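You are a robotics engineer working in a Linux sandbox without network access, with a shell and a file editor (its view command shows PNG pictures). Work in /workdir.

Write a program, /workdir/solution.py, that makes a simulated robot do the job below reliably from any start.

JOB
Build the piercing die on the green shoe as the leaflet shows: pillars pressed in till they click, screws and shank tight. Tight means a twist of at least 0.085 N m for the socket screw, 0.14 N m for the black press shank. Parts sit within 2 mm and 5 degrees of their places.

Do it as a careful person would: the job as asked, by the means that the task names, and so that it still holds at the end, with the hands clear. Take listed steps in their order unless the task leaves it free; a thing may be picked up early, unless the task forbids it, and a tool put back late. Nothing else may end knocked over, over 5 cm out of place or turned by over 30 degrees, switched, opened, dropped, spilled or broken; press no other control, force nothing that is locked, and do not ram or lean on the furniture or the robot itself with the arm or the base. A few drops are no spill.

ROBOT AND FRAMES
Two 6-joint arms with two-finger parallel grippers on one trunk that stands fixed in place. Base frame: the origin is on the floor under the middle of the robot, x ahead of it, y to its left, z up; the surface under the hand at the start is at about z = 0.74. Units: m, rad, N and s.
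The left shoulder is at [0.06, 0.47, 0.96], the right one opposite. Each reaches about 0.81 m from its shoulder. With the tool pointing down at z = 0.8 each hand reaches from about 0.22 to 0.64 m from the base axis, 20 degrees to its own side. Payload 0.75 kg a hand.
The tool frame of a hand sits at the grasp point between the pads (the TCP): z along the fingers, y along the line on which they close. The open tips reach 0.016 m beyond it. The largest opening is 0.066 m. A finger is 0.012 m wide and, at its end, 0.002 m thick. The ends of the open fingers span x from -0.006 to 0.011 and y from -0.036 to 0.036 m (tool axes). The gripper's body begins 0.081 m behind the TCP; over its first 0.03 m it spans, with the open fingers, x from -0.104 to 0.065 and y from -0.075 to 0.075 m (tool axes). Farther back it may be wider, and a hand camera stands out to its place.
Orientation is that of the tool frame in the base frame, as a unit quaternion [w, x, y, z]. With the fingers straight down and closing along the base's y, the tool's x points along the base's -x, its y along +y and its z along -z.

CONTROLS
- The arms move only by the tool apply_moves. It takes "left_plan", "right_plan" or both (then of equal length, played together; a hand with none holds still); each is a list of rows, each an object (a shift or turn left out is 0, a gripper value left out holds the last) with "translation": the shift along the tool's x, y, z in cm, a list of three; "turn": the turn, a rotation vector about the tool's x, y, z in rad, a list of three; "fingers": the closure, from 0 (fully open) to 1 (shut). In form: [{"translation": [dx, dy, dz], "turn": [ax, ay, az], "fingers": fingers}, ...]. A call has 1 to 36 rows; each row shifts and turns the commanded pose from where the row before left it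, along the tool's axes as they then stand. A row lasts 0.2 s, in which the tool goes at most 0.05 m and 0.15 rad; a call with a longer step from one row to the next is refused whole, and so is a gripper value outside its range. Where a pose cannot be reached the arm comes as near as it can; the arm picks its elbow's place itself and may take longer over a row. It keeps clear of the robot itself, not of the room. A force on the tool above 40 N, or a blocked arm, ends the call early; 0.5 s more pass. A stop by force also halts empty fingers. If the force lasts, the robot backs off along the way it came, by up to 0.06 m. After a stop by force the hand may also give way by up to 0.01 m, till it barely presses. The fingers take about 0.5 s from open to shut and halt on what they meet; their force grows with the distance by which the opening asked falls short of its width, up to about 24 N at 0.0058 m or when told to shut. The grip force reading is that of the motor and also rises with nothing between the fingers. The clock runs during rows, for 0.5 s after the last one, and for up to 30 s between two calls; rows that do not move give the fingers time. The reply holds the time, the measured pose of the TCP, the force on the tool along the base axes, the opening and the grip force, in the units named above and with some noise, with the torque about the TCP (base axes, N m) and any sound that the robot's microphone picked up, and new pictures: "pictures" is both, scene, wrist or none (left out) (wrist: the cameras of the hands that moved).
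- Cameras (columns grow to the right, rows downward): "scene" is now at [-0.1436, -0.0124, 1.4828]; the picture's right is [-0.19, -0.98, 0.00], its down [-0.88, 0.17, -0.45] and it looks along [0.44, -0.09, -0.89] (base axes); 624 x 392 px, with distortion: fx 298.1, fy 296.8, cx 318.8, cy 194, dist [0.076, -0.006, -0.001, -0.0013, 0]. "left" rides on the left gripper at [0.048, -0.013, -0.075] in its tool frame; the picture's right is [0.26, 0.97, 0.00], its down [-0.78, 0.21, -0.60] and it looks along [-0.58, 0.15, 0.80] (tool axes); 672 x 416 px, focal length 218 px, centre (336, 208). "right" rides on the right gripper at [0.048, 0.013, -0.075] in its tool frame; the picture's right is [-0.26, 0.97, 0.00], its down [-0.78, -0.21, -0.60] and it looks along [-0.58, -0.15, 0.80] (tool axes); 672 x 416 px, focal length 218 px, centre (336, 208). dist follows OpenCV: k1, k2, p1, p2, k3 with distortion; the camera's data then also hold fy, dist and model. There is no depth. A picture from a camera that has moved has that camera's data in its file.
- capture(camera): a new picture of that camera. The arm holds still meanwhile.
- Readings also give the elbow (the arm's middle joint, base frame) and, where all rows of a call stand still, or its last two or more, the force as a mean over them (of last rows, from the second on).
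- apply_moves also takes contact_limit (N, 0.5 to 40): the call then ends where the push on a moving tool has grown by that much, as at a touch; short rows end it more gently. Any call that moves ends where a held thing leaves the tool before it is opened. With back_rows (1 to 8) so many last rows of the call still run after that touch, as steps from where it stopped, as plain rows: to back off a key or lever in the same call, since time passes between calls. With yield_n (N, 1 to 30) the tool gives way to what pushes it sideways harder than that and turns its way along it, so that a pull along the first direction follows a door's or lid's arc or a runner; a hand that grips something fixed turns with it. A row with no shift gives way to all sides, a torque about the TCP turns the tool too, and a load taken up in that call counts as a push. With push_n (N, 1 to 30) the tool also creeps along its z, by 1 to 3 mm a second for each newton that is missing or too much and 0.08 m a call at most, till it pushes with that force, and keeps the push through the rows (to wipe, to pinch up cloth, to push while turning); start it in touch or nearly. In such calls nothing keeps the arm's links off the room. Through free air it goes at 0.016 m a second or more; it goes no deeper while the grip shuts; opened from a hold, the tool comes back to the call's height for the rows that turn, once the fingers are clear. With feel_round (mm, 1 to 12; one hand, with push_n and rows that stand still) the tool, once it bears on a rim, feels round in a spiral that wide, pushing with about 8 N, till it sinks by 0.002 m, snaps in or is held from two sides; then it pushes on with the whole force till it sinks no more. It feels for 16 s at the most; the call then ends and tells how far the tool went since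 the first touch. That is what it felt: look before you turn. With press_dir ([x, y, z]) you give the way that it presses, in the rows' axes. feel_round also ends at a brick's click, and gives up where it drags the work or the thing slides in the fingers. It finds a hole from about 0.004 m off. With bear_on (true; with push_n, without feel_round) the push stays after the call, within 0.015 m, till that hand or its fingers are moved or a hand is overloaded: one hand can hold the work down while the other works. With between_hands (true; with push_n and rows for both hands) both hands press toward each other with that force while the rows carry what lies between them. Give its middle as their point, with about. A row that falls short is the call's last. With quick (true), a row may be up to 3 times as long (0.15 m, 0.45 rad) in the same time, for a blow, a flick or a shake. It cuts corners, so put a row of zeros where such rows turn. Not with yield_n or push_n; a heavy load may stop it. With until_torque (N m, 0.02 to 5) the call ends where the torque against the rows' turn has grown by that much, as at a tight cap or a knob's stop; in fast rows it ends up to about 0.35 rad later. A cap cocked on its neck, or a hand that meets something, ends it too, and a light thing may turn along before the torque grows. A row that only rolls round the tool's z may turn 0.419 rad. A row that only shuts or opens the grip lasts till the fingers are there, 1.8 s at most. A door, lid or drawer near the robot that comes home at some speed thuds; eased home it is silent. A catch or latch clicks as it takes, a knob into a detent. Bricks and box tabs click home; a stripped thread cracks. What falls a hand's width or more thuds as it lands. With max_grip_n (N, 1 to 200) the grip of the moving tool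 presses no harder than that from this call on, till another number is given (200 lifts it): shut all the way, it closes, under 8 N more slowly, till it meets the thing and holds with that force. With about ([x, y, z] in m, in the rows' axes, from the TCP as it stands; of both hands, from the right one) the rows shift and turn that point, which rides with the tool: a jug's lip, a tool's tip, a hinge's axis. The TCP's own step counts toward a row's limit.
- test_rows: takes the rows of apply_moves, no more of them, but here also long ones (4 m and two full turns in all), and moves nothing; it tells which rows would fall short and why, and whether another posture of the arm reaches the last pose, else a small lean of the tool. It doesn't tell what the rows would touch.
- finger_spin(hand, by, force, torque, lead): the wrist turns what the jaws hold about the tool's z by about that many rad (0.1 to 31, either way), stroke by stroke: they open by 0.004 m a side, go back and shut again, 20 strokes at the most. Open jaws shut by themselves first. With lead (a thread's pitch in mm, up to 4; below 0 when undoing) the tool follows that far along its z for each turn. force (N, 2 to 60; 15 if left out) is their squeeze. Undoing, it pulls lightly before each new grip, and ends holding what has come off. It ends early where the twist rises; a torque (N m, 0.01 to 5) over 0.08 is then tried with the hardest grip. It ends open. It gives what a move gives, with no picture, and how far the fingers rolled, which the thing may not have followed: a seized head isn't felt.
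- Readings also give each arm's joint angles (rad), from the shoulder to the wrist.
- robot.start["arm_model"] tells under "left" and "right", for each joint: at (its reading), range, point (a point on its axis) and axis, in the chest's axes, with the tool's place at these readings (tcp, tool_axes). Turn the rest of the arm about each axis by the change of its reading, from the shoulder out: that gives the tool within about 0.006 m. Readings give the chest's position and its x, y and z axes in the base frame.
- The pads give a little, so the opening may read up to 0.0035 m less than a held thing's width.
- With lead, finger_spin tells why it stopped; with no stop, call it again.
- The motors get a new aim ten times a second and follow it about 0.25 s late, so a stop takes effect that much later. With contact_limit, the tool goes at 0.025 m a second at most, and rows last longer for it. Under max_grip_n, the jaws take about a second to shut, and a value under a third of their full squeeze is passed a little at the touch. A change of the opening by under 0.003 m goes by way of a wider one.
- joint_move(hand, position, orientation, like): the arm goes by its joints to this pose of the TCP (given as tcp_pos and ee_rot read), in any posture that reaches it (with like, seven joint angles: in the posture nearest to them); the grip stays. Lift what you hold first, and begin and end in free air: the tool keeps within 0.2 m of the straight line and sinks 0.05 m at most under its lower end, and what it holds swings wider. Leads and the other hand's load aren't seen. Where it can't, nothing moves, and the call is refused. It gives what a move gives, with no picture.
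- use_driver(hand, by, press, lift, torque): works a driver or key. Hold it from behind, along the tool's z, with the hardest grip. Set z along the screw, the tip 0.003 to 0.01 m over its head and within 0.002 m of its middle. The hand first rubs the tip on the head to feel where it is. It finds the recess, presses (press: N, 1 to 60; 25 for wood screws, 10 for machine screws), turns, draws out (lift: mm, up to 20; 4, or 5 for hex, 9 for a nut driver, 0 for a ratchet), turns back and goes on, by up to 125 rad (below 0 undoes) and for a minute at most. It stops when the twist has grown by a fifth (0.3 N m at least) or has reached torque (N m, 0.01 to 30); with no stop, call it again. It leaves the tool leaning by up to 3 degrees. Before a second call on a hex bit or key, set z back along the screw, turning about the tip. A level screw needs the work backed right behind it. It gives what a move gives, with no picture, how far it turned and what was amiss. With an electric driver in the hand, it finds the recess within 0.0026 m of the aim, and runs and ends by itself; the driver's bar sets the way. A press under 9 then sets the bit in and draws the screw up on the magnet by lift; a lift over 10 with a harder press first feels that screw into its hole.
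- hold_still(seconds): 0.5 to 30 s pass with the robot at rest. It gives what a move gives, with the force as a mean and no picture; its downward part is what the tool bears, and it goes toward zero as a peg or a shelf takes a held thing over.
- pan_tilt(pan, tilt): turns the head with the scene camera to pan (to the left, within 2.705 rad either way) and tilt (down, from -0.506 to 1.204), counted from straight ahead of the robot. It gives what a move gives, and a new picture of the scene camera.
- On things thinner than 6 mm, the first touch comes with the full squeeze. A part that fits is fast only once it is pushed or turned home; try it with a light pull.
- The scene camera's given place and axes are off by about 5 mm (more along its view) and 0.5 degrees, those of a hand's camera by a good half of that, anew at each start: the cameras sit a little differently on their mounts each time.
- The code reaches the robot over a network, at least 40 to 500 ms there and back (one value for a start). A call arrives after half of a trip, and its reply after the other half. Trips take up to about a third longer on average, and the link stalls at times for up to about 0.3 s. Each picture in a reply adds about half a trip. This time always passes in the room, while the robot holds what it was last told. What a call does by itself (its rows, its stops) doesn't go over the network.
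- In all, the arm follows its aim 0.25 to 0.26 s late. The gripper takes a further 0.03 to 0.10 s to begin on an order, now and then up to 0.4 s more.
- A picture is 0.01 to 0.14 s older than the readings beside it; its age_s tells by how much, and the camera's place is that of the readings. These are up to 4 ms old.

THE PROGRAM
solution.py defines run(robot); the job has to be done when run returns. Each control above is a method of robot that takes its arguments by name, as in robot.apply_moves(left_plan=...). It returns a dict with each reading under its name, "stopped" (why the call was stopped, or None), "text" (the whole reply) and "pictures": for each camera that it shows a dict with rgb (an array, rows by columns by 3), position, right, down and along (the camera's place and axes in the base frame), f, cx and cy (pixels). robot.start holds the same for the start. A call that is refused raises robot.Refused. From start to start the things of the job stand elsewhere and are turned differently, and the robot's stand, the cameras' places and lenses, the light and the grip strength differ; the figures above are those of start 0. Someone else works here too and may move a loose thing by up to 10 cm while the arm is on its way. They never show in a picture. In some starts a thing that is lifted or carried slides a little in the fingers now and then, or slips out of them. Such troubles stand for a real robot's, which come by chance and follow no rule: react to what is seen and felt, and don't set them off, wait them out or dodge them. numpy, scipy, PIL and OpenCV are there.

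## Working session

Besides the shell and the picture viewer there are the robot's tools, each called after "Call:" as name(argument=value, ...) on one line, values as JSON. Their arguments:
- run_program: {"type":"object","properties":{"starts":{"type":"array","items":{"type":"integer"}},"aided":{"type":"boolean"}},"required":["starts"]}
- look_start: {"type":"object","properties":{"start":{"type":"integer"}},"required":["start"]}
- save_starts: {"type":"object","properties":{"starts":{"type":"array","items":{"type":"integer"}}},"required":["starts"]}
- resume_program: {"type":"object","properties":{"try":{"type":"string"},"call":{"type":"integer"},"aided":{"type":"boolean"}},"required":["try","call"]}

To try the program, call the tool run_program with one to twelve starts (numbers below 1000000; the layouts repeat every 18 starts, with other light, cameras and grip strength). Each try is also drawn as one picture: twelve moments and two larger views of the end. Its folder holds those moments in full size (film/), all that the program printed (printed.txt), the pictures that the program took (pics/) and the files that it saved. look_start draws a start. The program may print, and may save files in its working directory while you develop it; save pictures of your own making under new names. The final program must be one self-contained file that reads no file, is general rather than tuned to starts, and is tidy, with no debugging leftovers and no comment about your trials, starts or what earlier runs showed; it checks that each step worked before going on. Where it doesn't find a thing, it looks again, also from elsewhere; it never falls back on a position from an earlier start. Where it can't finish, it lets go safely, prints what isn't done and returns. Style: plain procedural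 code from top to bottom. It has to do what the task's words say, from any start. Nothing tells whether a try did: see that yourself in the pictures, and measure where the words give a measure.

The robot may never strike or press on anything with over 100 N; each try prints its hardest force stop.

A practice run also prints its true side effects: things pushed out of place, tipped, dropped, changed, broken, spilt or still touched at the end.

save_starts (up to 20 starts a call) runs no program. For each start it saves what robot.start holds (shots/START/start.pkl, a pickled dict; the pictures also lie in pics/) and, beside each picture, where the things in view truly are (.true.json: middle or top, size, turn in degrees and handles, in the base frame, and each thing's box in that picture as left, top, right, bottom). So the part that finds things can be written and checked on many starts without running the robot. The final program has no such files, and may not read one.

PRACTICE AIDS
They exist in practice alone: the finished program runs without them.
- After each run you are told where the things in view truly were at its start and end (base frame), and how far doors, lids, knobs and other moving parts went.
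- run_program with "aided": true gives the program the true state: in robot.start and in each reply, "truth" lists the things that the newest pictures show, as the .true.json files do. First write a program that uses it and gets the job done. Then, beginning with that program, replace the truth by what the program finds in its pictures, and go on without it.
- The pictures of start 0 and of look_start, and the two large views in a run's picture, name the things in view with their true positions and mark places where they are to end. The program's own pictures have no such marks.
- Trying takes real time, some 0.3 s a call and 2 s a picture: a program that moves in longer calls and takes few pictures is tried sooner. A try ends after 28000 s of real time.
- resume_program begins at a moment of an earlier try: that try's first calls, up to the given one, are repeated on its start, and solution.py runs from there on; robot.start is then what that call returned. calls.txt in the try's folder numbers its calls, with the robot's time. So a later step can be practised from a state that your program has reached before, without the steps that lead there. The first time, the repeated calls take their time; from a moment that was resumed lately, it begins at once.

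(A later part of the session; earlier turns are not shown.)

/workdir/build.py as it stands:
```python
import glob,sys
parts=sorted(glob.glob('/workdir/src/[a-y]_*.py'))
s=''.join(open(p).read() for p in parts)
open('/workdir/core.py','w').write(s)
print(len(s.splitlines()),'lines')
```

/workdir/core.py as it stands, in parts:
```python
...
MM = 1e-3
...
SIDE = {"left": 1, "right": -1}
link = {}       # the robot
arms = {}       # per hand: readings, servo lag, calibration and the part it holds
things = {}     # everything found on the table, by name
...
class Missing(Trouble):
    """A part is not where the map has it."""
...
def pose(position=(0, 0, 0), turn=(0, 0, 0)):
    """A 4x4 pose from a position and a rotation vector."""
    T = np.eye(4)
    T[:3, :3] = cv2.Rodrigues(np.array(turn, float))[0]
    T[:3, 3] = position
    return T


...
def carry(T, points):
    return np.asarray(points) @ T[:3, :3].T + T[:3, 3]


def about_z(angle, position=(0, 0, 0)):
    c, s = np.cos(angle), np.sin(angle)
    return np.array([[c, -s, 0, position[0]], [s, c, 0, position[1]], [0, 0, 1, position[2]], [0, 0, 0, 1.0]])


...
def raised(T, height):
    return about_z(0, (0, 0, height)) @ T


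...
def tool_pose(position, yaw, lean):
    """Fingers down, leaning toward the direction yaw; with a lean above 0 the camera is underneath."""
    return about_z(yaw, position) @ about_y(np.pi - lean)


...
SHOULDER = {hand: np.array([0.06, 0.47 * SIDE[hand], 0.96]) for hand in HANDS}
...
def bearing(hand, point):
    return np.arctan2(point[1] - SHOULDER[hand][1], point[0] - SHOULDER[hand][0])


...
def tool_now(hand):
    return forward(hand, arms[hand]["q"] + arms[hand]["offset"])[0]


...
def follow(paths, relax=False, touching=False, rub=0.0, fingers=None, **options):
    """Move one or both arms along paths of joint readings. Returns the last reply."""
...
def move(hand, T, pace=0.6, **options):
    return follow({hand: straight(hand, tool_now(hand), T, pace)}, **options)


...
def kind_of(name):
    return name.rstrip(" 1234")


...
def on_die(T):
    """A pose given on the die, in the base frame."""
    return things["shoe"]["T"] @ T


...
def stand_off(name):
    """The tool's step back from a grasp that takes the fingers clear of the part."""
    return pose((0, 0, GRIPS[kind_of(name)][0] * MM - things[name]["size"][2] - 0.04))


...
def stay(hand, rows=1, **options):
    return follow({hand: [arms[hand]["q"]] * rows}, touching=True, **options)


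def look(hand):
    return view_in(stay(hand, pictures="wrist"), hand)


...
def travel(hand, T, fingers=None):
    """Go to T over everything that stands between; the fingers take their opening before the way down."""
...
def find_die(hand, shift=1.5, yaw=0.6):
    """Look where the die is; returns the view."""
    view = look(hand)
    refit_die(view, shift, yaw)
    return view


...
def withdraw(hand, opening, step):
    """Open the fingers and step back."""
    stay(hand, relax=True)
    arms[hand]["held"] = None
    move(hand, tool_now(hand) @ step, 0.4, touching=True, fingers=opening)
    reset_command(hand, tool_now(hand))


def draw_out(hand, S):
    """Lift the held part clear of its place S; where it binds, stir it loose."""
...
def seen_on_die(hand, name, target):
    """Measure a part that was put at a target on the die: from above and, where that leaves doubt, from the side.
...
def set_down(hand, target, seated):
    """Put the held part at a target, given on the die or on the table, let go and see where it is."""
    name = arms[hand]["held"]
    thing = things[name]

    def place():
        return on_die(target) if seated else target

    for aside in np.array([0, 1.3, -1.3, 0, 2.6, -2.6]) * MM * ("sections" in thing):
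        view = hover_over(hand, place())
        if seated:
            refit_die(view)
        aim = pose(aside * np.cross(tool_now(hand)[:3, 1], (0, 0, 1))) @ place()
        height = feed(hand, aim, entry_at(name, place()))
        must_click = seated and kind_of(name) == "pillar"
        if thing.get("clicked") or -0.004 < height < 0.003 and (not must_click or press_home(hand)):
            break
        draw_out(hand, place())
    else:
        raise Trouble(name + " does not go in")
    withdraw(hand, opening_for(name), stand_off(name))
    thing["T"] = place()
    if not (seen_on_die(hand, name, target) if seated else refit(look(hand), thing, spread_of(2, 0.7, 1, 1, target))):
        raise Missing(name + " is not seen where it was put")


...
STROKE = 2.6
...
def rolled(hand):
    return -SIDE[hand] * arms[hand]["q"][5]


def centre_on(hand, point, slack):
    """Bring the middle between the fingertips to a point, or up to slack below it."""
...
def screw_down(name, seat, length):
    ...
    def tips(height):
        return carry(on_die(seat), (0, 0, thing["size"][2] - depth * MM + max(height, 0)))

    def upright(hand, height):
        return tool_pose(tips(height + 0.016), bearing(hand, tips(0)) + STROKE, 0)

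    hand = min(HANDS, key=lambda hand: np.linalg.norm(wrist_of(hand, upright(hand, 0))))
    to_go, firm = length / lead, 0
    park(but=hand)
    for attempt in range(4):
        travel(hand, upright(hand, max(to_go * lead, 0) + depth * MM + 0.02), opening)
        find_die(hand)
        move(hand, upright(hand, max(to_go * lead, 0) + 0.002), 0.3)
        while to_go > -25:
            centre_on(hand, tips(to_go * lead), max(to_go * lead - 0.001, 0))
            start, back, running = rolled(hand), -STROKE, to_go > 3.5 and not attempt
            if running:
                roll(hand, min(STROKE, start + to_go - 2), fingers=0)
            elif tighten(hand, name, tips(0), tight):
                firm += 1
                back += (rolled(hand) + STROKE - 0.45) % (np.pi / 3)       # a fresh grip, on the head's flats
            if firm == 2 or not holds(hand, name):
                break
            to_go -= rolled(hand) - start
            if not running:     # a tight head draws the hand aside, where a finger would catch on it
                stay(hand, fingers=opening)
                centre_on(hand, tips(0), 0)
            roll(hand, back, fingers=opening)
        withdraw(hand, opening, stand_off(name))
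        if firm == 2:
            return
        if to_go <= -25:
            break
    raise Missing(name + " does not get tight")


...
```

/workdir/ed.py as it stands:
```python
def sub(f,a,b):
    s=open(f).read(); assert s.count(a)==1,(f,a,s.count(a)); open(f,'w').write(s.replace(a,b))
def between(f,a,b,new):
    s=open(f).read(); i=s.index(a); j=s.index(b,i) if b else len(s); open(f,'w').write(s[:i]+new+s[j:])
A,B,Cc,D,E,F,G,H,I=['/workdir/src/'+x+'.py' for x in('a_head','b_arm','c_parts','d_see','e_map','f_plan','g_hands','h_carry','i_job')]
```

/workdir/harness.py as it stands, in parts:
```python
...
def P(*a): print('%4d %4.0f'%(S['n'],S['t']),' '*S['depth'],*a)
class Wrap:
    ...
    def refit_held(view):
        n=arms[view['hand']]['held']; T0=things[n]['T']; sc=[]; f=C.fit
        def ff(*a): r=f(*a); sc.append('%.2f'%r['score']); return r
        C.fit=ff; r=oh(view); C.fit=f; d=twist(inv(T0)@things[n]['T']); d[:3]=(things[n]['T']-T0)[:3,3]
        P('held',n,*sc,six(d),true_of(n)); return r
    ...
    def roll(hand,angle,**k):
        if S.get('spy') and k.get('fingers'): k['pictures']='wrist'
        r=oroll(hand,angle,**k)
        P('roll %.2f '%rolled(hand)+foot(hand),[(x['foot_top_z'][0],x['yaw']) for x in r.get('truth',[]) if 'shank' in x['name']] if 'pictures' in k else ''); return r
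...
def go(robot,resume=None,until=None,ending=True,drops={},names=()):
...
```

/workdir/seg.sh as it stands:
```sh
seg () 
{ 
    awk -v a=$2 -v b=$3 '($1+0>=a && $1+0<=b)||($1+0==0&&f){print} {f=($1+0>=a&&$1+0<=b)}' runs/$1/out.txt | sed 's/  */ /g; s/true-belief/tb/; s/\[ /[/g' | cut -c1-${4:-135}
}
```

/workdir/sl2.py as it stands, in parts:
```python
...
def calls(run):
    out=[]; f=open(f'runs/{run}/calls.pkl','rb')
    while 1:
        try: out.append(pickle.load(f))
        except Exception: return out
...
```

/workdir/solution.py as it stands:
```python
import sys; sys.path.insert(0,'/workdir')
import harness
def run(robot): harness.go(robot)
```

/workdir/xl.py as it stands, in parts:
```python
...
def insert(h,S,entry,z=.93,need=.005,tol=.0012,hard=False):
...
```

```bash
cd /workdir && . seg.sh; grep -n STATE runs/041_start127/out.txt | head -8; seg 041_start127 165 345 140 | grep -v " roll \|centre_on"
```

```text
11:  30  120  == STATE mapped
59: 100  297  == STATE step 0 die plate
81: 124  345  == STATE step 1 stripper
102: 146  388  == STATE step 2 screw
183: 244  565  == STATE step 3 screw
353: 458 1080  == STATE step 4 pillar
379: 482 1143  == STATE step 5 pillar
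406: 507 1192  == STATE step 6 spring
 167 426 fit die s0.77 n340 [-0.1 0.1 0.1] tb [3.7 -0.7 11. ] z
 167 426 fit screw 2 s0.72 n32 [0.1 -0.1 0.3 -0. 0.2 -0. ] tb [3.2 0.2 -0.2] z[0.761, 0.795] tilt 0 yaw 88.0
 167 426 = off_seat 0.3
 167 426 = off_seat 6.3
 167 426 screw_down screw 2 [-57. 21. 15.] 6.0
 170 435 fit die s0.73 n360 [0.1 -0.2 -0.1] tb [3.6 -0.6 11. ] z
 204 512 tighten left screw 2 [0.4 0.1 0.8] 210.0
 217 527 = tighten True
 222 534 tighten left screw 2 [0.4 0.1 0.8] 210.0
 227 540 = holds NO 4.4
 227 540 = tighten False
 227 540 = holds NO 4.4
 228 541 # apply_moves stopped in row 1 (left hand): the held thing left the tool; the commanded pose is now the measured one []
 233 550 fit die s0.73 n351 [-0.1 1.3 0.3] tb [3.7 -0.9 11. ] z
 237 556 tighten left screw 2 [0.4 0.1 0.8] 210.0
 241 560 = tighten True
 244 565 == STATE step 3 screw
 244 565 bring screw 1 [57. -21. 15.] 6.0 <function screw_down at 0x7f536b73ade0>
 244 565 pick_up screw 1 right c0.0 lean 0
 250 587 fit screw 1 s0.88 n52 [-0.1 -0.3 -0.1 0. -0. 0. ] tb [5.7 0. 0.3] z[0.74, 0.774] tilt 0 yaw 134.0
 253 593 draw_out right [441.3 -459.1 739.9]
 254 595 = move [452.6 127. 18.4] tilt 0.5 F[1. 1. -8.] tz0.01 o8.4
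 255 596 held screw 1 0.64 0.79 0.81 [1.4 -0.4 -0.2 -0.3 -2.1 0. ] tb [5. -0.6 0.4] z[0.759, 0.793] tilt 2 yaw 134.0
 255 596 set_down right [57. -21. 21.] True
 258 604 held screw 1 0.64 0.59 0.72 [0. 0. 0. 0. 0. 0.] tb [3.9 -1. 3.5] z[0.807, 0.841] tilt 3 yaw -170.0
 258 604 fit die s0.75 n358 [-0.3 -0.7 0.2] tb [3.9 -0.2 11. ] z
 258 604 feed right [325.1 -54.2 761. ] 21.5
 260 607 = trim [56.4 -20. 44.8] tilt 0.3 F[1. 2. 3.] tz-0.01 o8.4
 261 609 = dip 5.3 [58.1 -20.6 39.6] tilt 0.2 F[0. 2. 6.] tz-0.06 o8.4
 262 610 = dip 4.0 [58.1 -20.5 39.4] tilt 0.2 F[-3. -3. 9.] tz-0.04 o8.4
 263 614 = stir 1.5 2.5 [59. -19.4 39.7] tilt 0.3 F[-6. -11. 6.] tz-0.01 o8.4
 264 615 = dip 4.0 [59.1 -19.3 39.6] tilt 0.4 F[-2. -3. 9.] tz-0.04 o8.4
 265 620 = stir 2.0 2.5 [56.7 -20.6 38.8] tilt 0.4 F[1. 2. 9.] tz-0.01 o8.4
 266 621 = dip 4.0 [56.6 -20.6 38.8] tilt 0.4 F[3. 2. 11.] tz-0.02 o8.4
 266 621 = feed 17.8
 266 621 draw_out right [325.1 -54.2 761. ]
 267 623 = move [56.5 -21.2 59. ] tilt 0.4 F[0. 0. -7.] tz0.00 o8.4
 270 627 held screw 1 0.73 0.67 0.63 [0. 0. 0. 0. 0. 0.] tb [3.7 -2.1 4. ] z[0.808, 0.843] tilt 5 yaw -167.0
 270 627 fit die s0.78 n363 [0.2 -0.1 -0.1] tb [3.8 -0.1 11. ] z
 270 627 feed right [325.8 -53.1 761. ] 21.5
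 273 631 = trim [54.9 -20.1 45.2] tilt 0.3 F[0. 2. 4.] tz-0.01 o8.4
 274 632 = dip 5.7 [56.3 -20.5 39.4] tilt 0.3 F[1. 2. 5.] tz-0.05 o8.4
 275 634 = dip 4.0 [56.3 -20.4 39. ] tilt 0.3 F[-2. -4. 9.] tz-0.03 o8.4
 276 637 = stir 1.5 2.5 [56.7 -19.8 38.7] tilt 0.2 F[-3. -2. 9.] tz-0.09 o8.4
 277 639 = dip 4.0 [56.7 -19.6 38.7] tilt 0.2 F[-2. -2. 10.] tz-0.06 o8.4
 278 643 = stir 2.0 2.5 [57.3 -19. 38.3] tilt 0.4 F[0. 0. 8.] tz-0.09 o8.5
 279 645 = dip 4.0 [57.3 -18.9 38.3] tilt 0.5 F[1. 2. 11.] tz-0.04 o8.5
 279 645 = feed 17.3
 279 645 draw_out right [325.1 -54.2 761. ]
 280 647 = move [57.4 -18.6 60.1] tilt 0.5 F[0. 2. -7.] tz0.01 o8.5
 283 651 held screw 1 0.63 0.61 0.66 [0. 0. 0. 0. 0. 0.] tb [4.2 -1.5 4.6] z[0.808, 0.843] tilt 4 yaw -166.0
 283 651 fit die s0.82 n361 [0.1 -0. 0.1] tb [3.7 -0.1 11. ] z
 283 651 feed right [324.6 -55.3 761. ] 21.5
 285 654 = trim [57.7 -21. 43.2] tilt 0.3 F[1. 1. 3.] tz-0.02 o8.5
 286 655 = dip 3.7 [57.4 -21.3 41.9] tilt 0.3 F[1. 1. 4.] tz0.04 o8.5
 287 659 = stir 1.5 2.5 [60.8 -21.1 39.2] tilt 0.7 F[-5. -8. 2.] tz0.03 o8.5
 288 660 = dip 4.0 [60.2 -21.1 38.5] tilt 0.6 F[-5. -9. 4.] tz-0.03 o8.5
 289 665 = stir 2.0 2.5 [60. -20.1 38.1] tilt 0.6 F[5. 7. 10.] tz0.02 o8.5
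 290 666 = dip 4.0 [60. -20.1 38.1] tilt 0.6 F[2. 1. 9.] tz-0.01 o8.5
 290 666 = feed 17.1
 290 666 draw_out right [325.3 -54.2 761. ]
 291 668 = move [59. -20.2 60.8] tilt 0.7 F[0. -0. -7.] tz0.03 o8.5
 294 672 held screw 1 0.58 0.58 0.60 [0. 0. 0. 0. 0. 0.] tb [3.6 -1.5 4.6] z[0.809, 0.844] tilt 5 yaw -166.0
 294 672 fit die s0.78 n359 [-0.2 0. -0. ] tb [3.8 -0.1 11. ] z
 294 672 feed right [325.1 -54.2 761. ] 21.5
 297 676 = trim [55.7 -20.4 44.1] tilt 0.3 F[-0. -1. 4.] tz-0.07 o8.5
 298 678 = dip 4.6 [56.6 -21.1 38.4] tilt 0.2 F[-2. -3. 3.] tz-0.01 o8.5
 299 679 = dip 4.0 [56.7 -21.2 38. ] tilt 0.2 F[-1. -1. 8.] tz-0.01 o8.5
 300 682 = stir 1.5 2.5 [56.3 -20.9 37.9] tilt 0.1 F[1. 3. 10.] tz-0.02 o8.5
 301 684 = dip 4.0 [56.3 -20.8 37.9] tilt 0.1 F[-2. -3. 10.] tz-0.04 o8.5
 302 689 = stir 2.0 2.5 [56.6 -20.1 38. ] tilt 0.2 F[2. 4. 10.] tz-0.03 o8.5
 303 690 = dip 4.0 [56.5 -20. 38. ] tilt 0.2 F[1. 4. 10.] tz-0.09 o8.5
 303 690 = feed 17.0
 303 690 draw_out right [325.1 -54.2 761. ]
 304 692 = move [55.7 -19.9 60. ] tilt 0.2 F[1. 2. -8.] tz0.01 o8.5
 307 696 held screw 1 0.59 0.62 0.62 [0. 0. 0. 0. 0. 0.] tb [3.2 -1.9 4.7] z[0.808, 0.843] tilt 6 yaw -166.0
 307 696 fit die s0.78 n365 [-0. -0.1 0. ] tb [3.8 -0. 11. ] z
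 307 696 feed right [326.5 -52.1 761. ] 21.5
 309 699 = trim [53.6 -19.5 43.6] tilt 0.4 F[0. -1. 4.] tz-0.02 o8.5
 310 700 = dip 4.1 [56.2 -21.5 38.2] tilt 0.5 F[-4. -8. 2.] tz0.03 o8.5
 311 702 = dip 4.0 [55.7 -21.2 38. ] tilt 0.5 F[-5. -10. 6.] tz-0.01 o8.5
 312 705 = stir 1.5 2.5 [55. -20.3 37.9] tilt 0.3 F[-6. -10. 6.] tz0.05 o8.5
 313 707 = dip 4.0 [55. -20.5 37.8] tilt 0.3 F[-0. -0. 9.] tz-0.01 o8.5
 314 711 = stir 2.0 2.5 [54.7 -20.4 37.7] tilt 0.3 F[0. 1. 8.] tz-0.02 o8.5
 315 713 = dip 4.0 [53.7 -20.3 37.5] tilt 0.1 F[-1. -3. 8.] tz0.00 o8.5
 315 713 = feed 16.5
 315 713 draw_out right [325.1 -54.3 761. ]
 316 715 = move [54.2 -20.9 59.2] tilt 0.3 F[-1. 0. -7.] tz0.03 o8.5
 319 719 held screw 1 0.62 0.61 0.63 [0. 0. 0. 0. 0. 0.] tb [3. -2.7 4.9] z[0.808, 0.844] tilt 9 yaw -167.0
 319 719 fit die s0.78 n355 [0. 0. -0.] tb [3.8 -0.1 11. ] z
 319 719 feed right [323.7 -56.5 761. ] 21.5
 322 723 = trim [58.5 -21.8 44.4] tilt 0.2 F[1. -0. 2.] tz0.00 o8.5
 323 724 = dip 4.9 [59.4 -22.6 40.2] tilt 0.2 F[0. 1. 4.] tz-0.01 o8.5
 324 726 = dip 4.0 [60.3 -23.1 38. ] tilt 0.5 F[-3. -4. 6.] tz0.03 o8.5
 325 727 = dip 4.0 [60.3 -23.1 37.9] tilt 0.5 F[-3. -6. 8.] tz0.00 o8.5
 326 730 = stir 1.5 2.5 [60.6 -23.5 37.9] tilt 0.7 F[-7. -11. 6.] tz0.03 o8.5
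 327 732 = dip 4.0 [60.6 -23.6 37.8] tilt 0.7 F[-5. -8. 8.] tz0.03 o8.5
 328 737 = stir 2.0 2.5 [60.5 -23.2 37.6] tilt 0.7 F[2. 3. 9.] tz-0.07 o8.5
 329 738 = dip 4.0 [59.7 -22.6 37.5] tilt 0.4 F[-0. 0. 8.] tz0.00 o8.5
 329 738 = feed 16.5
 329 738 draw_out right [325.1 -54.3 761. ]
 330 740 = move [60. -23.3 60. ] tilt 0.8 F[-0. 0. -8.] tz-0.01 o8.5
screw 1 does not go in
 330 740 set_down right [440. -458.9 740. ] False
 333 748 held screw 1 0.64 0.86 [-4.6 -1.4 0.3 -0.8 6. 0.1] tb [5.7 0.5 2.7] z[0.763, 0.799] tilt 13 yaw 137.0
 336 754 held screw 1 0.87 [-0. -0. 0.1 -0. -0. -0. ] tb [4.9 0. 1.7] z[0.763, 0.798] tilt 6 yaw 137.0
 336 754 feed right [440. -458.9 740. ] 0.0
 338 757 = trim [452.2 124.3 2.8] tilt 0.3 F[-9. -0. 3.] tz-0.03 o8.5
 339 758 = dip 5.8 [452.6 122.7 -2. ] tilt 0.5 F[-9. -1. 6.] tz-0.02 o8.5
 339 758 = feed -2.0
 343 765 fit screw 1 s0.41 n56 [2.7 0.6 0.1 0.1 0.1 -0. ] tb [21. 0.9 -12.9] z[0.735, 0.752] tilt 85 yaw 97.0
screw 1 is not seen where it was put
 343 765 look_for screw 1 0
 343 765 survey 0
```

```bash
cd /workdir && cat t44.py; python t44.py 041_start127/255 041_start127/258 041_start127/270 041_start127/294 041_start127/319 041_start127/333; grep -h "held screw" runs/041_start*/out.txt runs/037_start*/out.txt | sed 's/  */ /g' | awk '{printf "%s", $1": "; for(i=6;i<=9;i++) if($i ~ /^0\.[0-9][0-9]$/) printf "%s ",$i; printf "| "}'
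```

```text
from t43 import *
ims=[]
for a in sys.argv[1:]:
    run,n=a.split('/'); v=view(run,int(n)); name=arms[v['hand']]['held']; th=things[name]; T0=th['T']
    u=project(v,carry(inv(camera_of(v))@T0,(0,0,th['size'][2]*.75))).astype(int); s=5
    crop=lambda im:im[(u[1]-35)*s:(u[1]+35)*s,(u[0]-35)*s:(u[0]+35)*s]
    A=crop(overlay(v,['x'],s)); B=crop(overlay(v,[name],s)); C.refit_held(v); D=crop(overlay(v,[name],s)); ims.append(np.vstack([A,B,D]))
cv2.imwrite('v/a.png',np.hstack(ims))
60: 0.85 | 63: 0.74 0.74 0.75 | 153: 0.74 0.73 0.74 | 156: 0.77 0.77 0.77 | 255: 0.64 0.79 0.81 | 258: 0.64 0.59 0.72 | 270: 0.73 0.67 0.63 | 283: 0.63 0.61 0.66 | 294: 0.58 0.58 0.60 | 307: 0.59 0.62 0.62 | 319: 0.62 0.61 0.63 | 333: 0.64 0.86 | 336: 0.87 | 392: 0.74 0.79 0.82 | 396: 0.79 0.79 0.79 | 136: 0.91 | 139: 0.90 | 232: 0.78 | 235: 0.68 | 91: 0.89 | 94: 0.81 | 110: 0.89 | 113: 0.66 0.62 0.69 | 214: 0.87 | 217: 0.86 | 300: 0.83 | 303: 0.79 0.92 | 315: 0.92 | 327: 0.91 | 338: 0.91 | 351: 0.88 | 153: 0.93 | 156: 0.83 | 234: 0.73 0.76 0.83 | 237: 0.77 0.79 0.79 | 250: 0.74 0.67 0.75 | 146: 0.70 0.71 0.72 | 149: 0.71 0.72 0.71 | 160: 0.65 0.75 0.75 | 236: 0.92 | 239: 0.66 0.56 0.77 | 198: 0.85 | 201: 0.90 | 299: 0.74 0.82 | 302: 0.78 0.82 | 114: 0.72 0.75 0.69 | 117: 0.67 0.68 0.68 | 210: 0.97 | 213: 0.59 0.56 0.63 | 162: 0.95 | 165: 0.87 | 256: 0.84 | 259: 0.93 | 64: 0.75 0.74 0.76 | 67: 0.75 0.86 | 84: 0.92 | 87: 0.94 | 199: 0.87 | 202: 0.95 | 296: 0.95 | 299: 0.93 | 135: 0.70 | 138: 0.68 | 231: 0.87 | 234: 0.90 | 76: 0.88 | 79: 0.87 | 166: 0.82 | 169: 0.70 0.70 0.72 | 256: 0.90 | 259: 0.77 0.76 0.76 | 191: 0.79 0.81 0.85 | 194: 0.76 0.77 0.78 | 267: 0.92 | 270: 0.74 0.77 0.65 | 141: 0.89 | 144: 0.69 0.71 0.71 | 221: 0.82 | 224: 0.78 0.81 | 129: 0.83 | 132: 0.79 0.79 0.79 | 223: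 0.86 | 226: 0.70 0.71 0.70 | 174: 0.49 0.57 0.57 | 177: 0.57 0.64 0.63 | 254: 0.81 | 257: 0.82 | 57: 0.78 | 60: 0.80 | 154: 0.93 | 157: 0.91 | 241: 0.87 | 244: 0.84 | 78: 0.67 0.74 0.73 | 81: 0.71 0.74 0.77 | 98: 0.78 0.81 0.80 | 101: 0.83 | 187: 0.87 | 190: 0.77 0.76 0.76 | 276: 0.84 | 279: 0.82 | 114: 0.96 | 117: 0.91 | 206: 0.97 | 209: 0.90 | 132: 0.90 | 135: 0.74 0.74 0.74 | 217: 0.82 | 220: 0.71 0.59 0.71 | 131: 0.95 | 134: 0.95 | 219: 0.93 | 222: 0.76 0.75 0.75 | 79: 0.98 | 82: 0.95 | 97: 0.93 | 100: 0.92 | 190: 0.93 | 193: 0.95 | 307: 0.93 | 310: 0.64 0.72 0.71 | 66: 0.85 | 69: 0.87 | 85: 0.88 | 88: 0.71 0.78 0.78 | 180: 0.94 | 184: 0.89 | 276: 0.85 | 279: 0.70 0.68 0.69 | 
```

View /workdir/v/a.png

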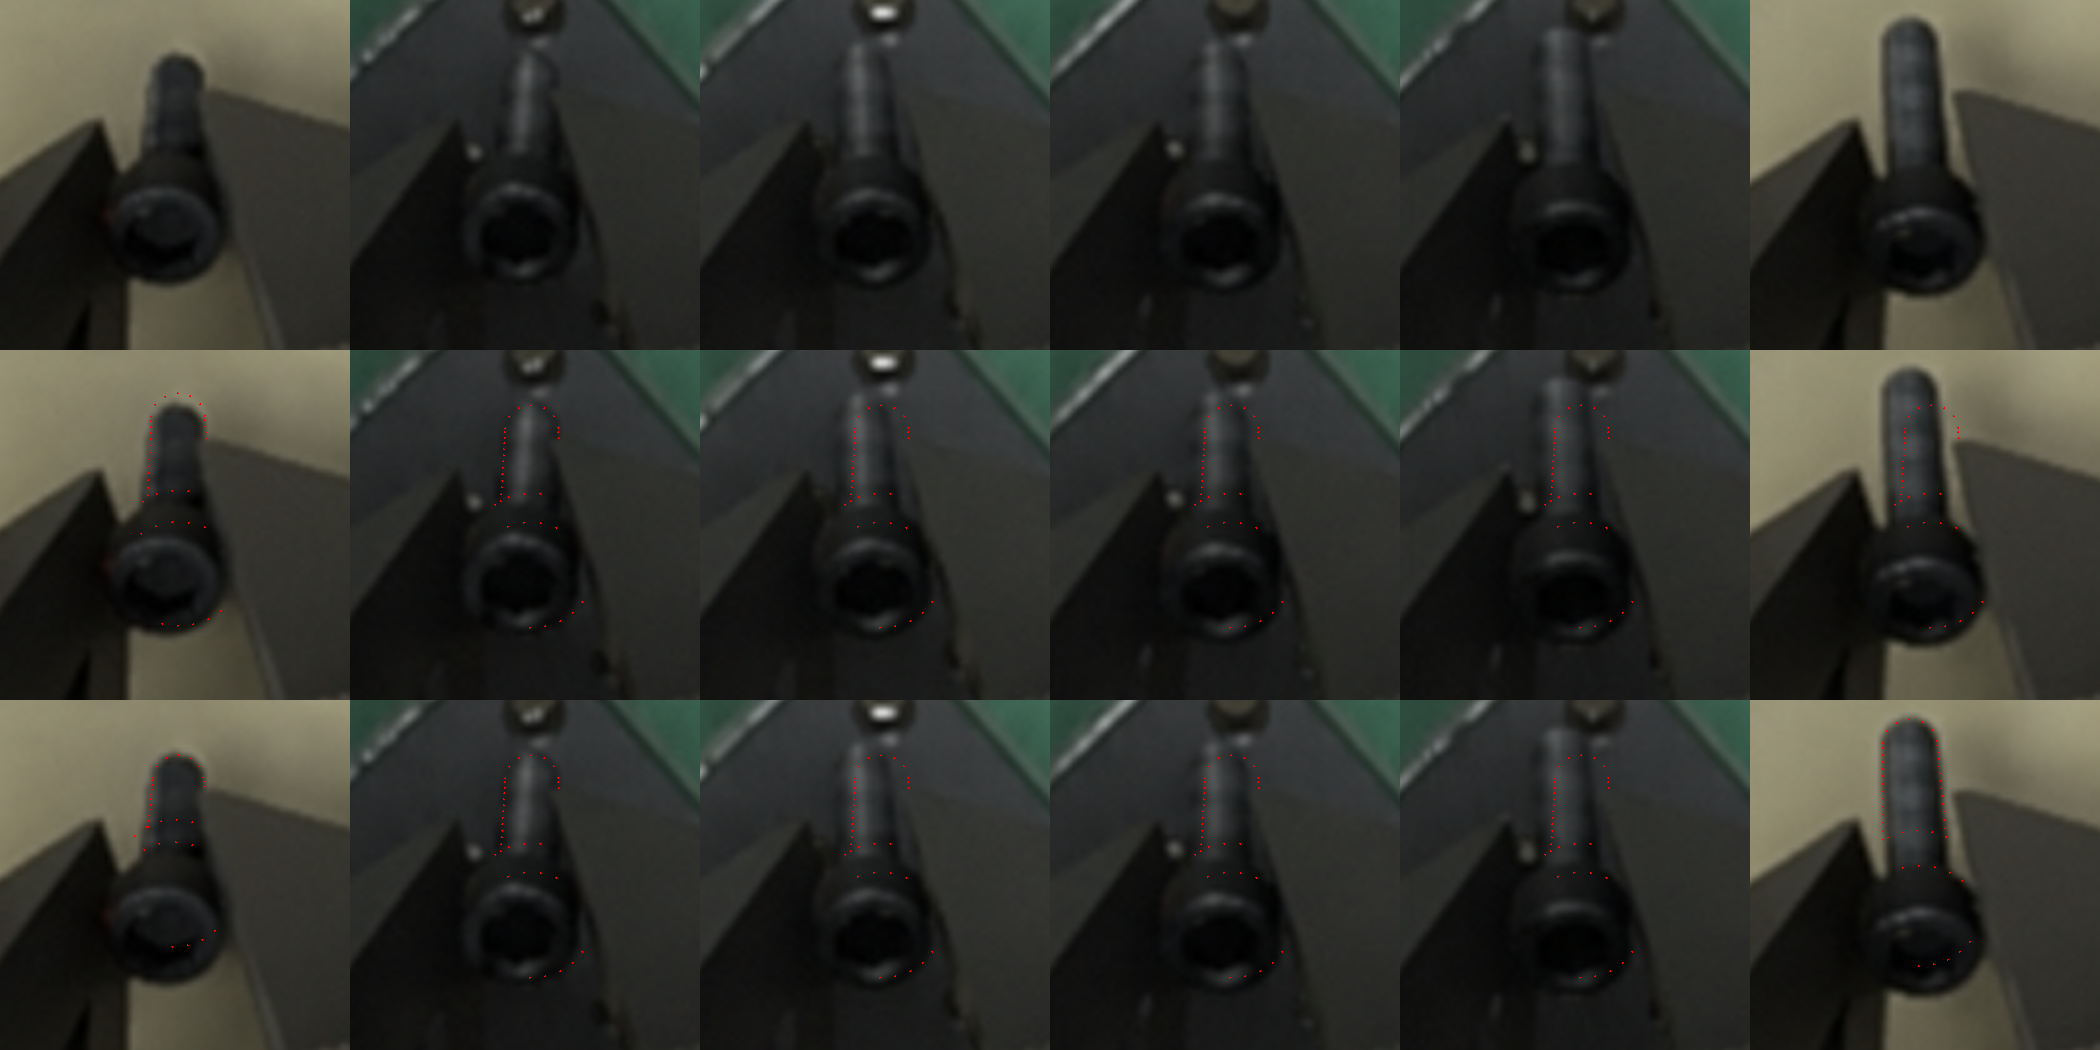

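```bash
cd /workdir; cat sl2.py | head -12; cat > t59.py <<'EOF'
"""true turn of the screws and shank from release to the end of screw_down, against the twist read"""
import glob,re,sys,numpy as np
from sl2 import calls
for p in sorted(glob.glob('runs/%s_start*/out.txt'%sys.argv[1])):
    run=p.split('/')[1]; L=open(p).read().split('\n'); cs=list(calls(run)); out=[]
    for i,l in enumerate(L):
        m=re.match(r' *(\d+).* screw_down (\w+)( \d)? \[ *(\S+)',l)
        if not m: continue
        n0=int(m[1]); kind=m[2]; side=np.sign(float(m[4])); e=[x for x in L[i:] if 'STATE' in x]
        n1=int(e[0].split()[0]) if e else n0+120
        def rel(r):
            t=r.get('truth',[]); s=[x for x in t if 'stripper' in x['name']]
            if not s: return None
            s=s[0]; c=[x for x in t if kind in x['name'] and np.hypot(*np.subtract(x['centre'],s['centre'])[:2])<.07 and (kind=='shank' or np.sign(s['centre'][1]-x['centre'][1])==side)]
            return (c[0]['yaw']-s['yaw']) if c else None
        pics=[(n,rel(r)) for n,k,kw,r in cs if kw.get('pictures')]; pics=[x for x in pics if x[1] is not None]
        a=[y for n,y in pics if n0<=n<=n0+4]; b=[y for n,y in pics if n>=n1]
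        tz=[float(re.search(r'tz(\S+)',x)[1]) for x in L[i:] if ' roll ' in x and int(x.split()[0])<n1 and not x.endswith(' ')]
        if a and b and tz: out.append('%s %3.0f (%.2f)'%(kind[:2],(a[0]-b[0]+90)%360-90,max(tz)))
    if out: print(run,*out)
EOF
python t59.py '0[34][157]'
```

```text
import glob,pickle,numpy as np
def calls(run):
    out=[]; f=open(f'runs/{run}/calls.pkl','rb')
    while 1:
        try: out.append(pickle.load(f))
        except Exception: return out
if __name__=='__main__':
  for f in sorted(glob.glob('runs/03[1-4]_start*/calls.pkl')):
    run=f.split('/')[1]; L=calls(run); g={}
    for n,k,kw,r in L:
        for h in('left','right'):
            o=r[h+'_opening']*1e3
031_start39 sc 263 (0.22) sc  46 (0.15)
031_start43 sc  60 (0.19)
031_start44 sc  45 (0.20)
031_start45 sc  69 (0.27) sc  22 (0.27) sc  34 (0.23)
031_start46 sc  41 (0.21) sc  31 (0.16)
031_start49 sc  43 (0.17) sc  34 (0.20)
031_start50 sc  63 (0.19) sc  26 (0.19) sc  18 (0.19)
031_start58 sc  49 (0.17)
035_start100 sc   8 (0.18) sc  13 (0.19)
035_start101 sc  24 (0.24) sc  32 (0.30)
035_start104 sc  28 (0.27) sc   9 (0.22)
035_start107 sc  20 (0.26) sc  24 (0.25) sh   0 (0.42)
035_start90 sc  41 (0.24) sc  28 (0.21)
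035_start91 sc  29 (0.24) sc  20 (0.29) sh   0 (0.57)
035_start93 sc  39 (0.22) sc  12 (0.19) sh  -1 (0.48)
035_start96 sc  27 (0.21) sc  14 (0.27) sh   0 (0.32)
035_start97 sc  26 (0.22) sc  33 (0.23)
037_start110 sc  27 (0.22) sc  34 (0.23) sh  -1 (0.39)
037_start111 sc  29 (0.23) sc  22 (0.33) sh   0 (0.53)
037_start112 sc  25 (0.22) sc  34 (0.39) sh  17 (0.44)
037_start114 sc  39 (0.24) sc  18 (0.24) sh  14 (0.46)
037_start116 sc  36 (0.22) sc  25 (0.29) sh   0 (0.38)
037_start117 sc  37 (0.22) sc  23 (0.21) sh  16 (0.39)
037_start118 sc  23 (0.22) sc  38 (0.30) sh  16 (0.50)
037_start119 sc  35 (0.21) sc  28 (0.19) sh  -1 (0.49)
037_start120 sc  29 (0.32) sc  28 (0.20) sh  14 (0.36)
037_start121 sc  20 (0.23) sc  23 (0.32) sh  -1 (0.34)
037_start122 sc  20 (0.22) sc  31 (0.19) sh  12 (0.37)
037_start124 sc  41 (0.27) sc  24 (0.23) sh   0 (0.37)
041_start127 sc  43 (0.23) sc  18 (0.28) sh  14 (0.45)
041_start141 sc  48 (0.22) sc  40 (0.30) sh   1 (0.51)
041_start142 sc  38 (0.18) sc  15 (0.23) sh   0 (0.50)
041_start144 sc  17 (0.19) sc  23 (0.17) sh  -1 (0.39)
041_start148 sc  22 (0.24) sc  32 (0.28) sh  -1 (0.32)
041_start149 sc  44 (0.25) sc  14 (0.26) sh  -1 (0.45)
041_start155 sc  28 (0.22) sc  21 (0.29) sh  17 (0.36)
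041_start159 sc  31 (0.26) sc  40 (0.26) sh  -1 (0.39)
041_start160 sc  25 (0.21) sc  16 (0.26)
041_start161 sc  40 (0.18) sc  28 (0.16)
```

```bash
cd /workdir; cat > t60.py <<'EOF'
import glob,re,sys,numpy as np
for p in sorted(glob.glob('runs/%s_start*/out.txt'%sys.argv[1])):
    L=open(p).read().split('\n'); cur=None; line=''
    for l in L:
        m=re.search(r' tighten (left|right) screw',l)
        if m: cur=[]; hand=m[1][0]
        m=re.search(r'roll.*tz(\S+) o(\S+)',l)
        if m and cur is not None: cur.append((float(m[1]),float(m[2])))
        m=re.search(r'= tighten (\w)',l)
        if m and cur is not None:
            lo=min(o for t,o in cur); line+=' '.join('%d%s'%(round(t*100),'*' if o>lo+.3 else '') for t,o in cur[1:])+' | '; cur=None
        if 'STATE' in l and line: print(p[14:17],hand,line); line=''
EOF
python t60.py 041; python t60.py 037
```

```text
127 l 4 -1 2 3 4 0 6 7 12 14 21 22* | 4* 18* 23* -1 | 9 18 19* | 
127 r 8* 8* 8* 10 5 10 1 12 13 17 25 28 | 11 17 20* | 
141 l 8* 2* 8* 6* 4* 8* 7* 13* 6* 7* 8* 11* 16* 16* 19 15* | 20 22* | 
141 r 6 8 5 11 9 16 4 8 11 15 12 21 30 | 13* 17 23* | 
142 l 10 4 14 13 10 9 13 10 11 7 9 17 13* | 18 18* 16* 12* 7* 17 14* | 
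142 r 9 7 5 6 7 12 3 9 6 4 6 6 8 12* 18* | 16 23* | 
144 l 9* 12* 8* 3* 5* 7* 0* 1* 8* 11 13 11 13* 15 11 12 9 13* 16* | 19 19* | 
144 r 8* 5* 12* -1* 8* 11* 9 8 -1 14 13 14 16 15* | 10 17 17* | 
148 r 7 6 6 -1 -2 8 9 3 4 4 15 18 20* | 8 24 13* | 
148 r 8* 7 6 4 -2 1 3 5 -2 1 2 3 1 14 8 4* 1* 5* 6 24 18* | 28 26* | 
149 l 5 8 10 11 5 5 8 9 12 16 15 15 20* | 20 21 25* | 
149 r 7 10 4 2 7 11 10 16 21 20 12 17* | 23 26* | 
155 l 13* 7 8 5 8 2 9 8 11 9 7 8 15 20 22 12* | 17* 20* 15* 7* 0 16 17* | 
155 r 7* 13* 9* 8* 6* 11 -4 7 10* 11* 5* 10* 15* 27* | 0* 29 22 | 
159 l 5* 6 6 7 6 7 7 4 5 7 8 14 21 20 22 12* | 26 23* | 
159 r 5 5 7 7 8 3 9 14 12 5 13 26 20* | 8 25 24* | 
160 l 2 7 9 7 7 9 10 11 15 16 21 21* | 12 16 16* | 
160 r 9* 13* 6* 5* 7* 11* 1* 5* 1* 5* 8* 8 13 12 16* | 18 26* | 
161 l 3 -1 -3 12 7 6 8 6 7 10 14 14* 7* 6* -4* 12 18* | 6 16* | 
110 l 6* 4* 8* 5* 9* 7* 10* 17* 9* 13* 9 11 14 12 10* 11* 8* 14 20 22 16 16* | 17* | 
110 r 9 5 6 9 9 3 10 9 6 11 21 11 19* | 6 22 23* | 
111 l 7* 2* 4* 9* 9* 13* 12* 3* 12* 8* 4 10 23 23 | 14 19 15 8* | 
111 r 5* 6* 7 10 10 8 8 6 10 18 24 22* | 1 33 24* | 
112 r 4* 6* 8 5 5 3 4 7 7 4 2 15 16* | 16 22 20* | 
112 r 10* 17* 6* 4* 11* 12* 11* 11* 16* 9* 7* 9 21 8 14* 11* 6* 12* -2* 30 39 | 1 33 30* | 
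114 l 4* 6* 6* 5* 6* 6* 4* 7* 8* 4 3 9 16 16 24* | 15* 4 | 20* | 
114 r 8 5 2 13 12 9 10 21 18 24 23* | 23 12* 19* 2* 12 7 15 10* 3 4 10 11 19* | 
116 l 9 7 13 8 11 7 13 9 11 13 13 19 22* | 16 20* | 
116 l 6 11 6 7 8 3 10 11 8 9 14 13 10 17 18* 14* | 29* 16* 2 | 27* | 
117 l 4* 3 2 3 10 7 6 10 9 2 9 8 11 12 17 18* | 19 22 15* | 
117 r 7* 8* 7 6 8 1 0 0 9 10 3* 6 4 7 6 9* 6* 9* 4 20 21* | 14 17 8* | 
118 l 5 9 10 7 12 9 2 6 3 12 14* 8 13* 14* 11* 12* 10 9 15 19* | 22 21 | 
118 r 10* 7* 10* 3* 9* 7* 4* 11* 3* 4* 14 6 8 12 26 15* | 24 30* | 
119 l 13 5 9 5 5 7 6 7 4 4 2 6 4 8 16 18 16* | 21 15* | 
119 r 8* 6* 7* 7* 9* 12* 10* 2* 8* 2* 1* 3 3 10 9 18* | 19 14 19* | 
120 l 6 8 11 6 7 10 9 14 18 15 21* | 21 32 | 
120 r 5 -3 8 6 8 6 8 10 11 12 20 18 6* | 17* | 
121 l 4 4 13 6 5 9 10 16 9 12* 17* 17* 3 11 17 17* | 19 23 23* | 
121 r 7 3 2 9 8 9 7 13 21 23 | -1* 18 32* | 
122 l 10 10 8 7 9 9 1 8 11 7 4 6 12 13* 13* 5* 9 15 11* 10* 6* 8 15 9* 5* | 8* 5* 16* 22* 16* 6* 0* -3 12 17* | 9 18* | 
122 r 6* 2* 2* 3* 11* 8* 8* -1* 11* 6* 9 7 13 6 9 11* 19* | 16 17* | 
124 l 4 2 9 10 8 7 8 3 14 14 16 14 22* | 21 27* | 
124 r 7* 4* 7* 2* 8* 7* 14* 9* 14* 9* 14 20 9* 13* 6* 6* 8* 17* 15* 14* 8 15 11 14 13* | 18* 7* 11 8 12 21* | 17 23 9 6 19 10 10* | 
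```

```bash
cd /workdir && cat > t61.py <<'EOF'
import glob,re,sys,numpy as np
from sl2 import calls
from scipy.spatial.transform import Rotation as R
big=[]
for p in sorted(glob.glob('runs/%s/out.txt'%sys.argv[1])):
    L=open(p).read().split('\n'); cur=None; line=''; cs={n:r for n,k,kw,r in calls(p.split('/')[1])}
    for l in L:
        m=re.search(r' tighten (left|right) screw',l)
        if m: cur=[]; hand=m[1]
        m=re.search(r'roll.*tz(\S+) o(\S+)',l)
        if m and cur is not None:
            r=cs[int(l.split()[0])]; w,x,y,z=r[hand+'_ee_rot']; t=r[hand+'_wrist_torque']; big.append(np.hypot(*t[:2]))
            cur.append((-R.from_quat([x,y,z,w]).as_matrix()[:,2]@t,float(m[2]),r[hand+'_gripper_force']))
        m=re.search(r'= tighten (\w)',l)
        if m and cur is not None:
            lo=min(c[1] for c in cur); line+=' '.join('%d%s'%(round(t*100),'*' if o>lo+.3 else '') for t,o,g in cur[1:])+' g%.0f| '%cur[0][2]; cur=None
        if ('STATE' in l or 'look_for' in l) and line: print(p[14:17],hand[0],line); line=''
print(np.percentile(big,[50,90,100]))
EOF
python t61.py '041_start1[46]*'
```

```text
141 l 7* 2* 7* 6* 4* 7* 5* 12* 4* 5* 8* 10* 14* 17* 20 15* g33| 21 21* g33| 
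141 r 6 8 5 11 9 16 4 7 10 14 10 19 28 g34| 14* 18 25* g33| 
142 l 10 4 13 12 9 8 13 10 11 7 9 17 13* g33| 18 18* 16* 12* 7* 17 14* g32| 
142 r 11 8 7 9 6 11 3 8 6 5 7 4 8 11* 16* g33| 19 22* g33| 
144 l 8* 12* 7* 3* 5* 7* 0* 1* 8* 11 13 11 12* 15 11 12 9 14* 17* g33| 18 18* g33| 
144 r 7* 4* 12* -1* 8* 11* 9 9 -1 15 14 14 16 15* g33| 10 17 17* g33| 
148 r 4 7 8 1 0 9 8 4 5 6 16 17 20* g25| 5 22 14* g25| 
148 r 5* 4 3 4 -1 1 4 7 0 2 3 3 4 16 10 6* 3* 3* 3 22 15* g25| 25 24* g25| 
149 l 5 8 10 10 4 5 8 8 11 15 15 15 20* g33| 19 21 24* g33| 
149 r 8 10 5 3 8 12 7 14 18 17 8 15* g33| 21 23* g33| 
160 l -1 8 8 6 5 8 9 10 15 16 21 22* g33| 10 16 15* g33| 
160 r 9* 13* 5* 4* 6* 11* -1* 6* -2* 4* 6* 6 11 12 17* g33| 20 25* g32| 
161 l 3 0 -2 10 6 7 9 5 8 12 16 15* 7* 7* -2* 11 18* g24| 5 15* g24| 
161 r 9* 10* 12 12 8 11 9 10 -2 8 2 7 3 9 6 8* 9* 10* 14 14 11* 11* 6* 1 5 g24| 15* 14* -2* 11 2 15* 9* 5* 12 5 4* 10* 5* 0 9 4* 7* 16* g24|  g18|  g16|  g18|  g17| 
[0.28853075 0.45948787 0.64884513]
```

```bash
cd /workdir && cat > e10.py <<'EOF'
from ed import *
sub(H,'''        draw_out(hand, place())
    else:''','''        draw_out(hand, place())
        if seated and kind_of(name) == "screw":     # it hardly shows against the stripper: look at it over the table
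            travel(hand, about_z(bearing(hand, place()[:3, 3])) @ pose((-0.1, 0, 0))[:3, 3])
            refit_held(look(hand))
    else:''')
sub(H,'''            travel(hand, about_z(bearing(hand, place()[:3, 3])) @ pose((-0.1, 0, 0))[:3, 3])
''','''            travel(hand, pose(0.22 * (SHOULDER[hand] - place()[:3, 3]) * [1, 1, 0]) @ tool_now(hand))
''')
between(I,'''    for attempt in range(4):
        travel(hand, upright''','''            if running:''','''    for attempt in range(4):
        travel(hand, upright(hand, length + depth * MM + 0.02), opening)
        find_die(hand)
        move(hand, upright(hand, length * (not attempt) + 0.002), 0.3)
        while to_go > -25:
            running = to_go > 3.5 and not attempt
            height = to_go * lead * running
            centre_on(hand, tips(height), max(height - 0.001, 0))
            start, back = rolled(hand), -STROKE
''')
sub(I,'''    raise Missing(name + " does not get tight")''','''    raise (Trouble if seen_on_die(hand, name, seat) else Missing)(name + " does not get tight")''')
sub(I,'''depth * MM + max(height, 0)))''','''depth * MM + height))''')
EOF
python e10.py && python build.py; cat exp_punch.py; cat > exp_tw.py <<'EOF'
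import sys; sys.path.insert(0,'/workdir')
import harness
from harness import *
def run(robot):
    osd=C.screw_down
    def sd(name,seat,length):
        hand='right'
        osd(name,seat,length)
        P('AIR')
        C.roll(hand,-2.0); o=[]
        for k in range(16):
            q=arms[hand]['q']-[0,0,0,0,0,.22*SIDE[hand]]; o.append([C.follow({hand:[q]},touching=True)[hand+'_wrist_torque'][2]]+[link['robot'].hold_still(seconds=.5)[hand+'_wrist_torque'][2] for _ in range(2)])
        P((np.array(o)*100).round().astype(int).tolist())
        for depth in (4,3,5):
            tips=carry(on_die(seat),(0,0,things[name]['size'][2]-depth*MM))
            T=tool_pose(tips+[0,0,.016],bearing(hand,tips)+1.5,0)
            C.travel(hand,raised(T,.02),.022); C.move(hand,raised(T,.002),.3); C.centre_on(hand,tips,0); C.stay(hand,fingers=0); o=[]
            for k in range(22):
                q=arms[hand]['q']-[0,0,0,0,0,.07*SIDE[hand]]; r=C.follow({hand:[q]},touching=True); o.append('%d/%.1f'%(round(r[hand+'_wrist_torque'][2]*100),r[hand+'_opening']*1e3))
            P('FINE',depth,*o); C.withdraw(hand,.022,stand_off(name))
        tips=carry(on_die(seat),(0,0,things[name]['size'][2]-4*MM)); T=tool_pose(tips+[0,0,.016],bearing(hand,tips),0)
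        C.travel(hand,raised(T,.02),.022); C.move(hand,raised(T,.002),.3); C.centre_on(hand,tips,0)
        for tq in (.085,.12):
            r=link['robot'].finger_spin(hand=hand,by=1.0,torque=tq,lead=1.0); P('SPIN',tq,[l for l in r['text'].split('\n') if not l.startswith(('left','right_','chest','head','truth'))])
    C.screw_down=sd
    harness.go(robot,resume=('041_start161',217),until=4)
EOF
cp exp_tw.py solution.py
```

```text
2033 lines
import sys; sys.path.insert(0,'/workdir')
import harness as Hn, core as C, numpy as np
from core import *
def run(robot):
    of=C.feed; off=[np.zeros(2)]
    def feed(hand,S,entry):
        y=tool_now(hand)[:3,1]; x=np.cross(y,(0,0,1)); d=(off[0][0]*x+off[0][1]*y)*MM; d[2]=0; off[0]=np.zeros(2)
        return of(hand,pose(d)@S,entry)
    C.feed=feed
    def do_step(kind,seat,early):
        seat=seat_at(*seat); name='punch 4'
        for o in [(0,0),(1,0),(-1,0),(2,0),(-2,0),(0,1.5),(0,-1.5),(1.5,1.5),(-1.5,-1.5),(1.5,-1.5),(-1.5,1.5),(0,0)]:
            off[0]=np.array(o,float); Hn.P('TRIAL',o); Hn.S['t_step']=Hn.S['t'] or 1e9
            try:
                way=C.best_way(name,raised(seat,early*MM)); C.pick_up(way); C.set_down(way['hand'],way['target']@about_z(way['spins'][1]),True); C.off_seat(name,seat)
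            except Trouble as e: Hn.P('TROUBLE',e); C.put_aside()
    C.do_step=do_step
    Hn.go(robot,resume=('037_start122',515),until=10)
```

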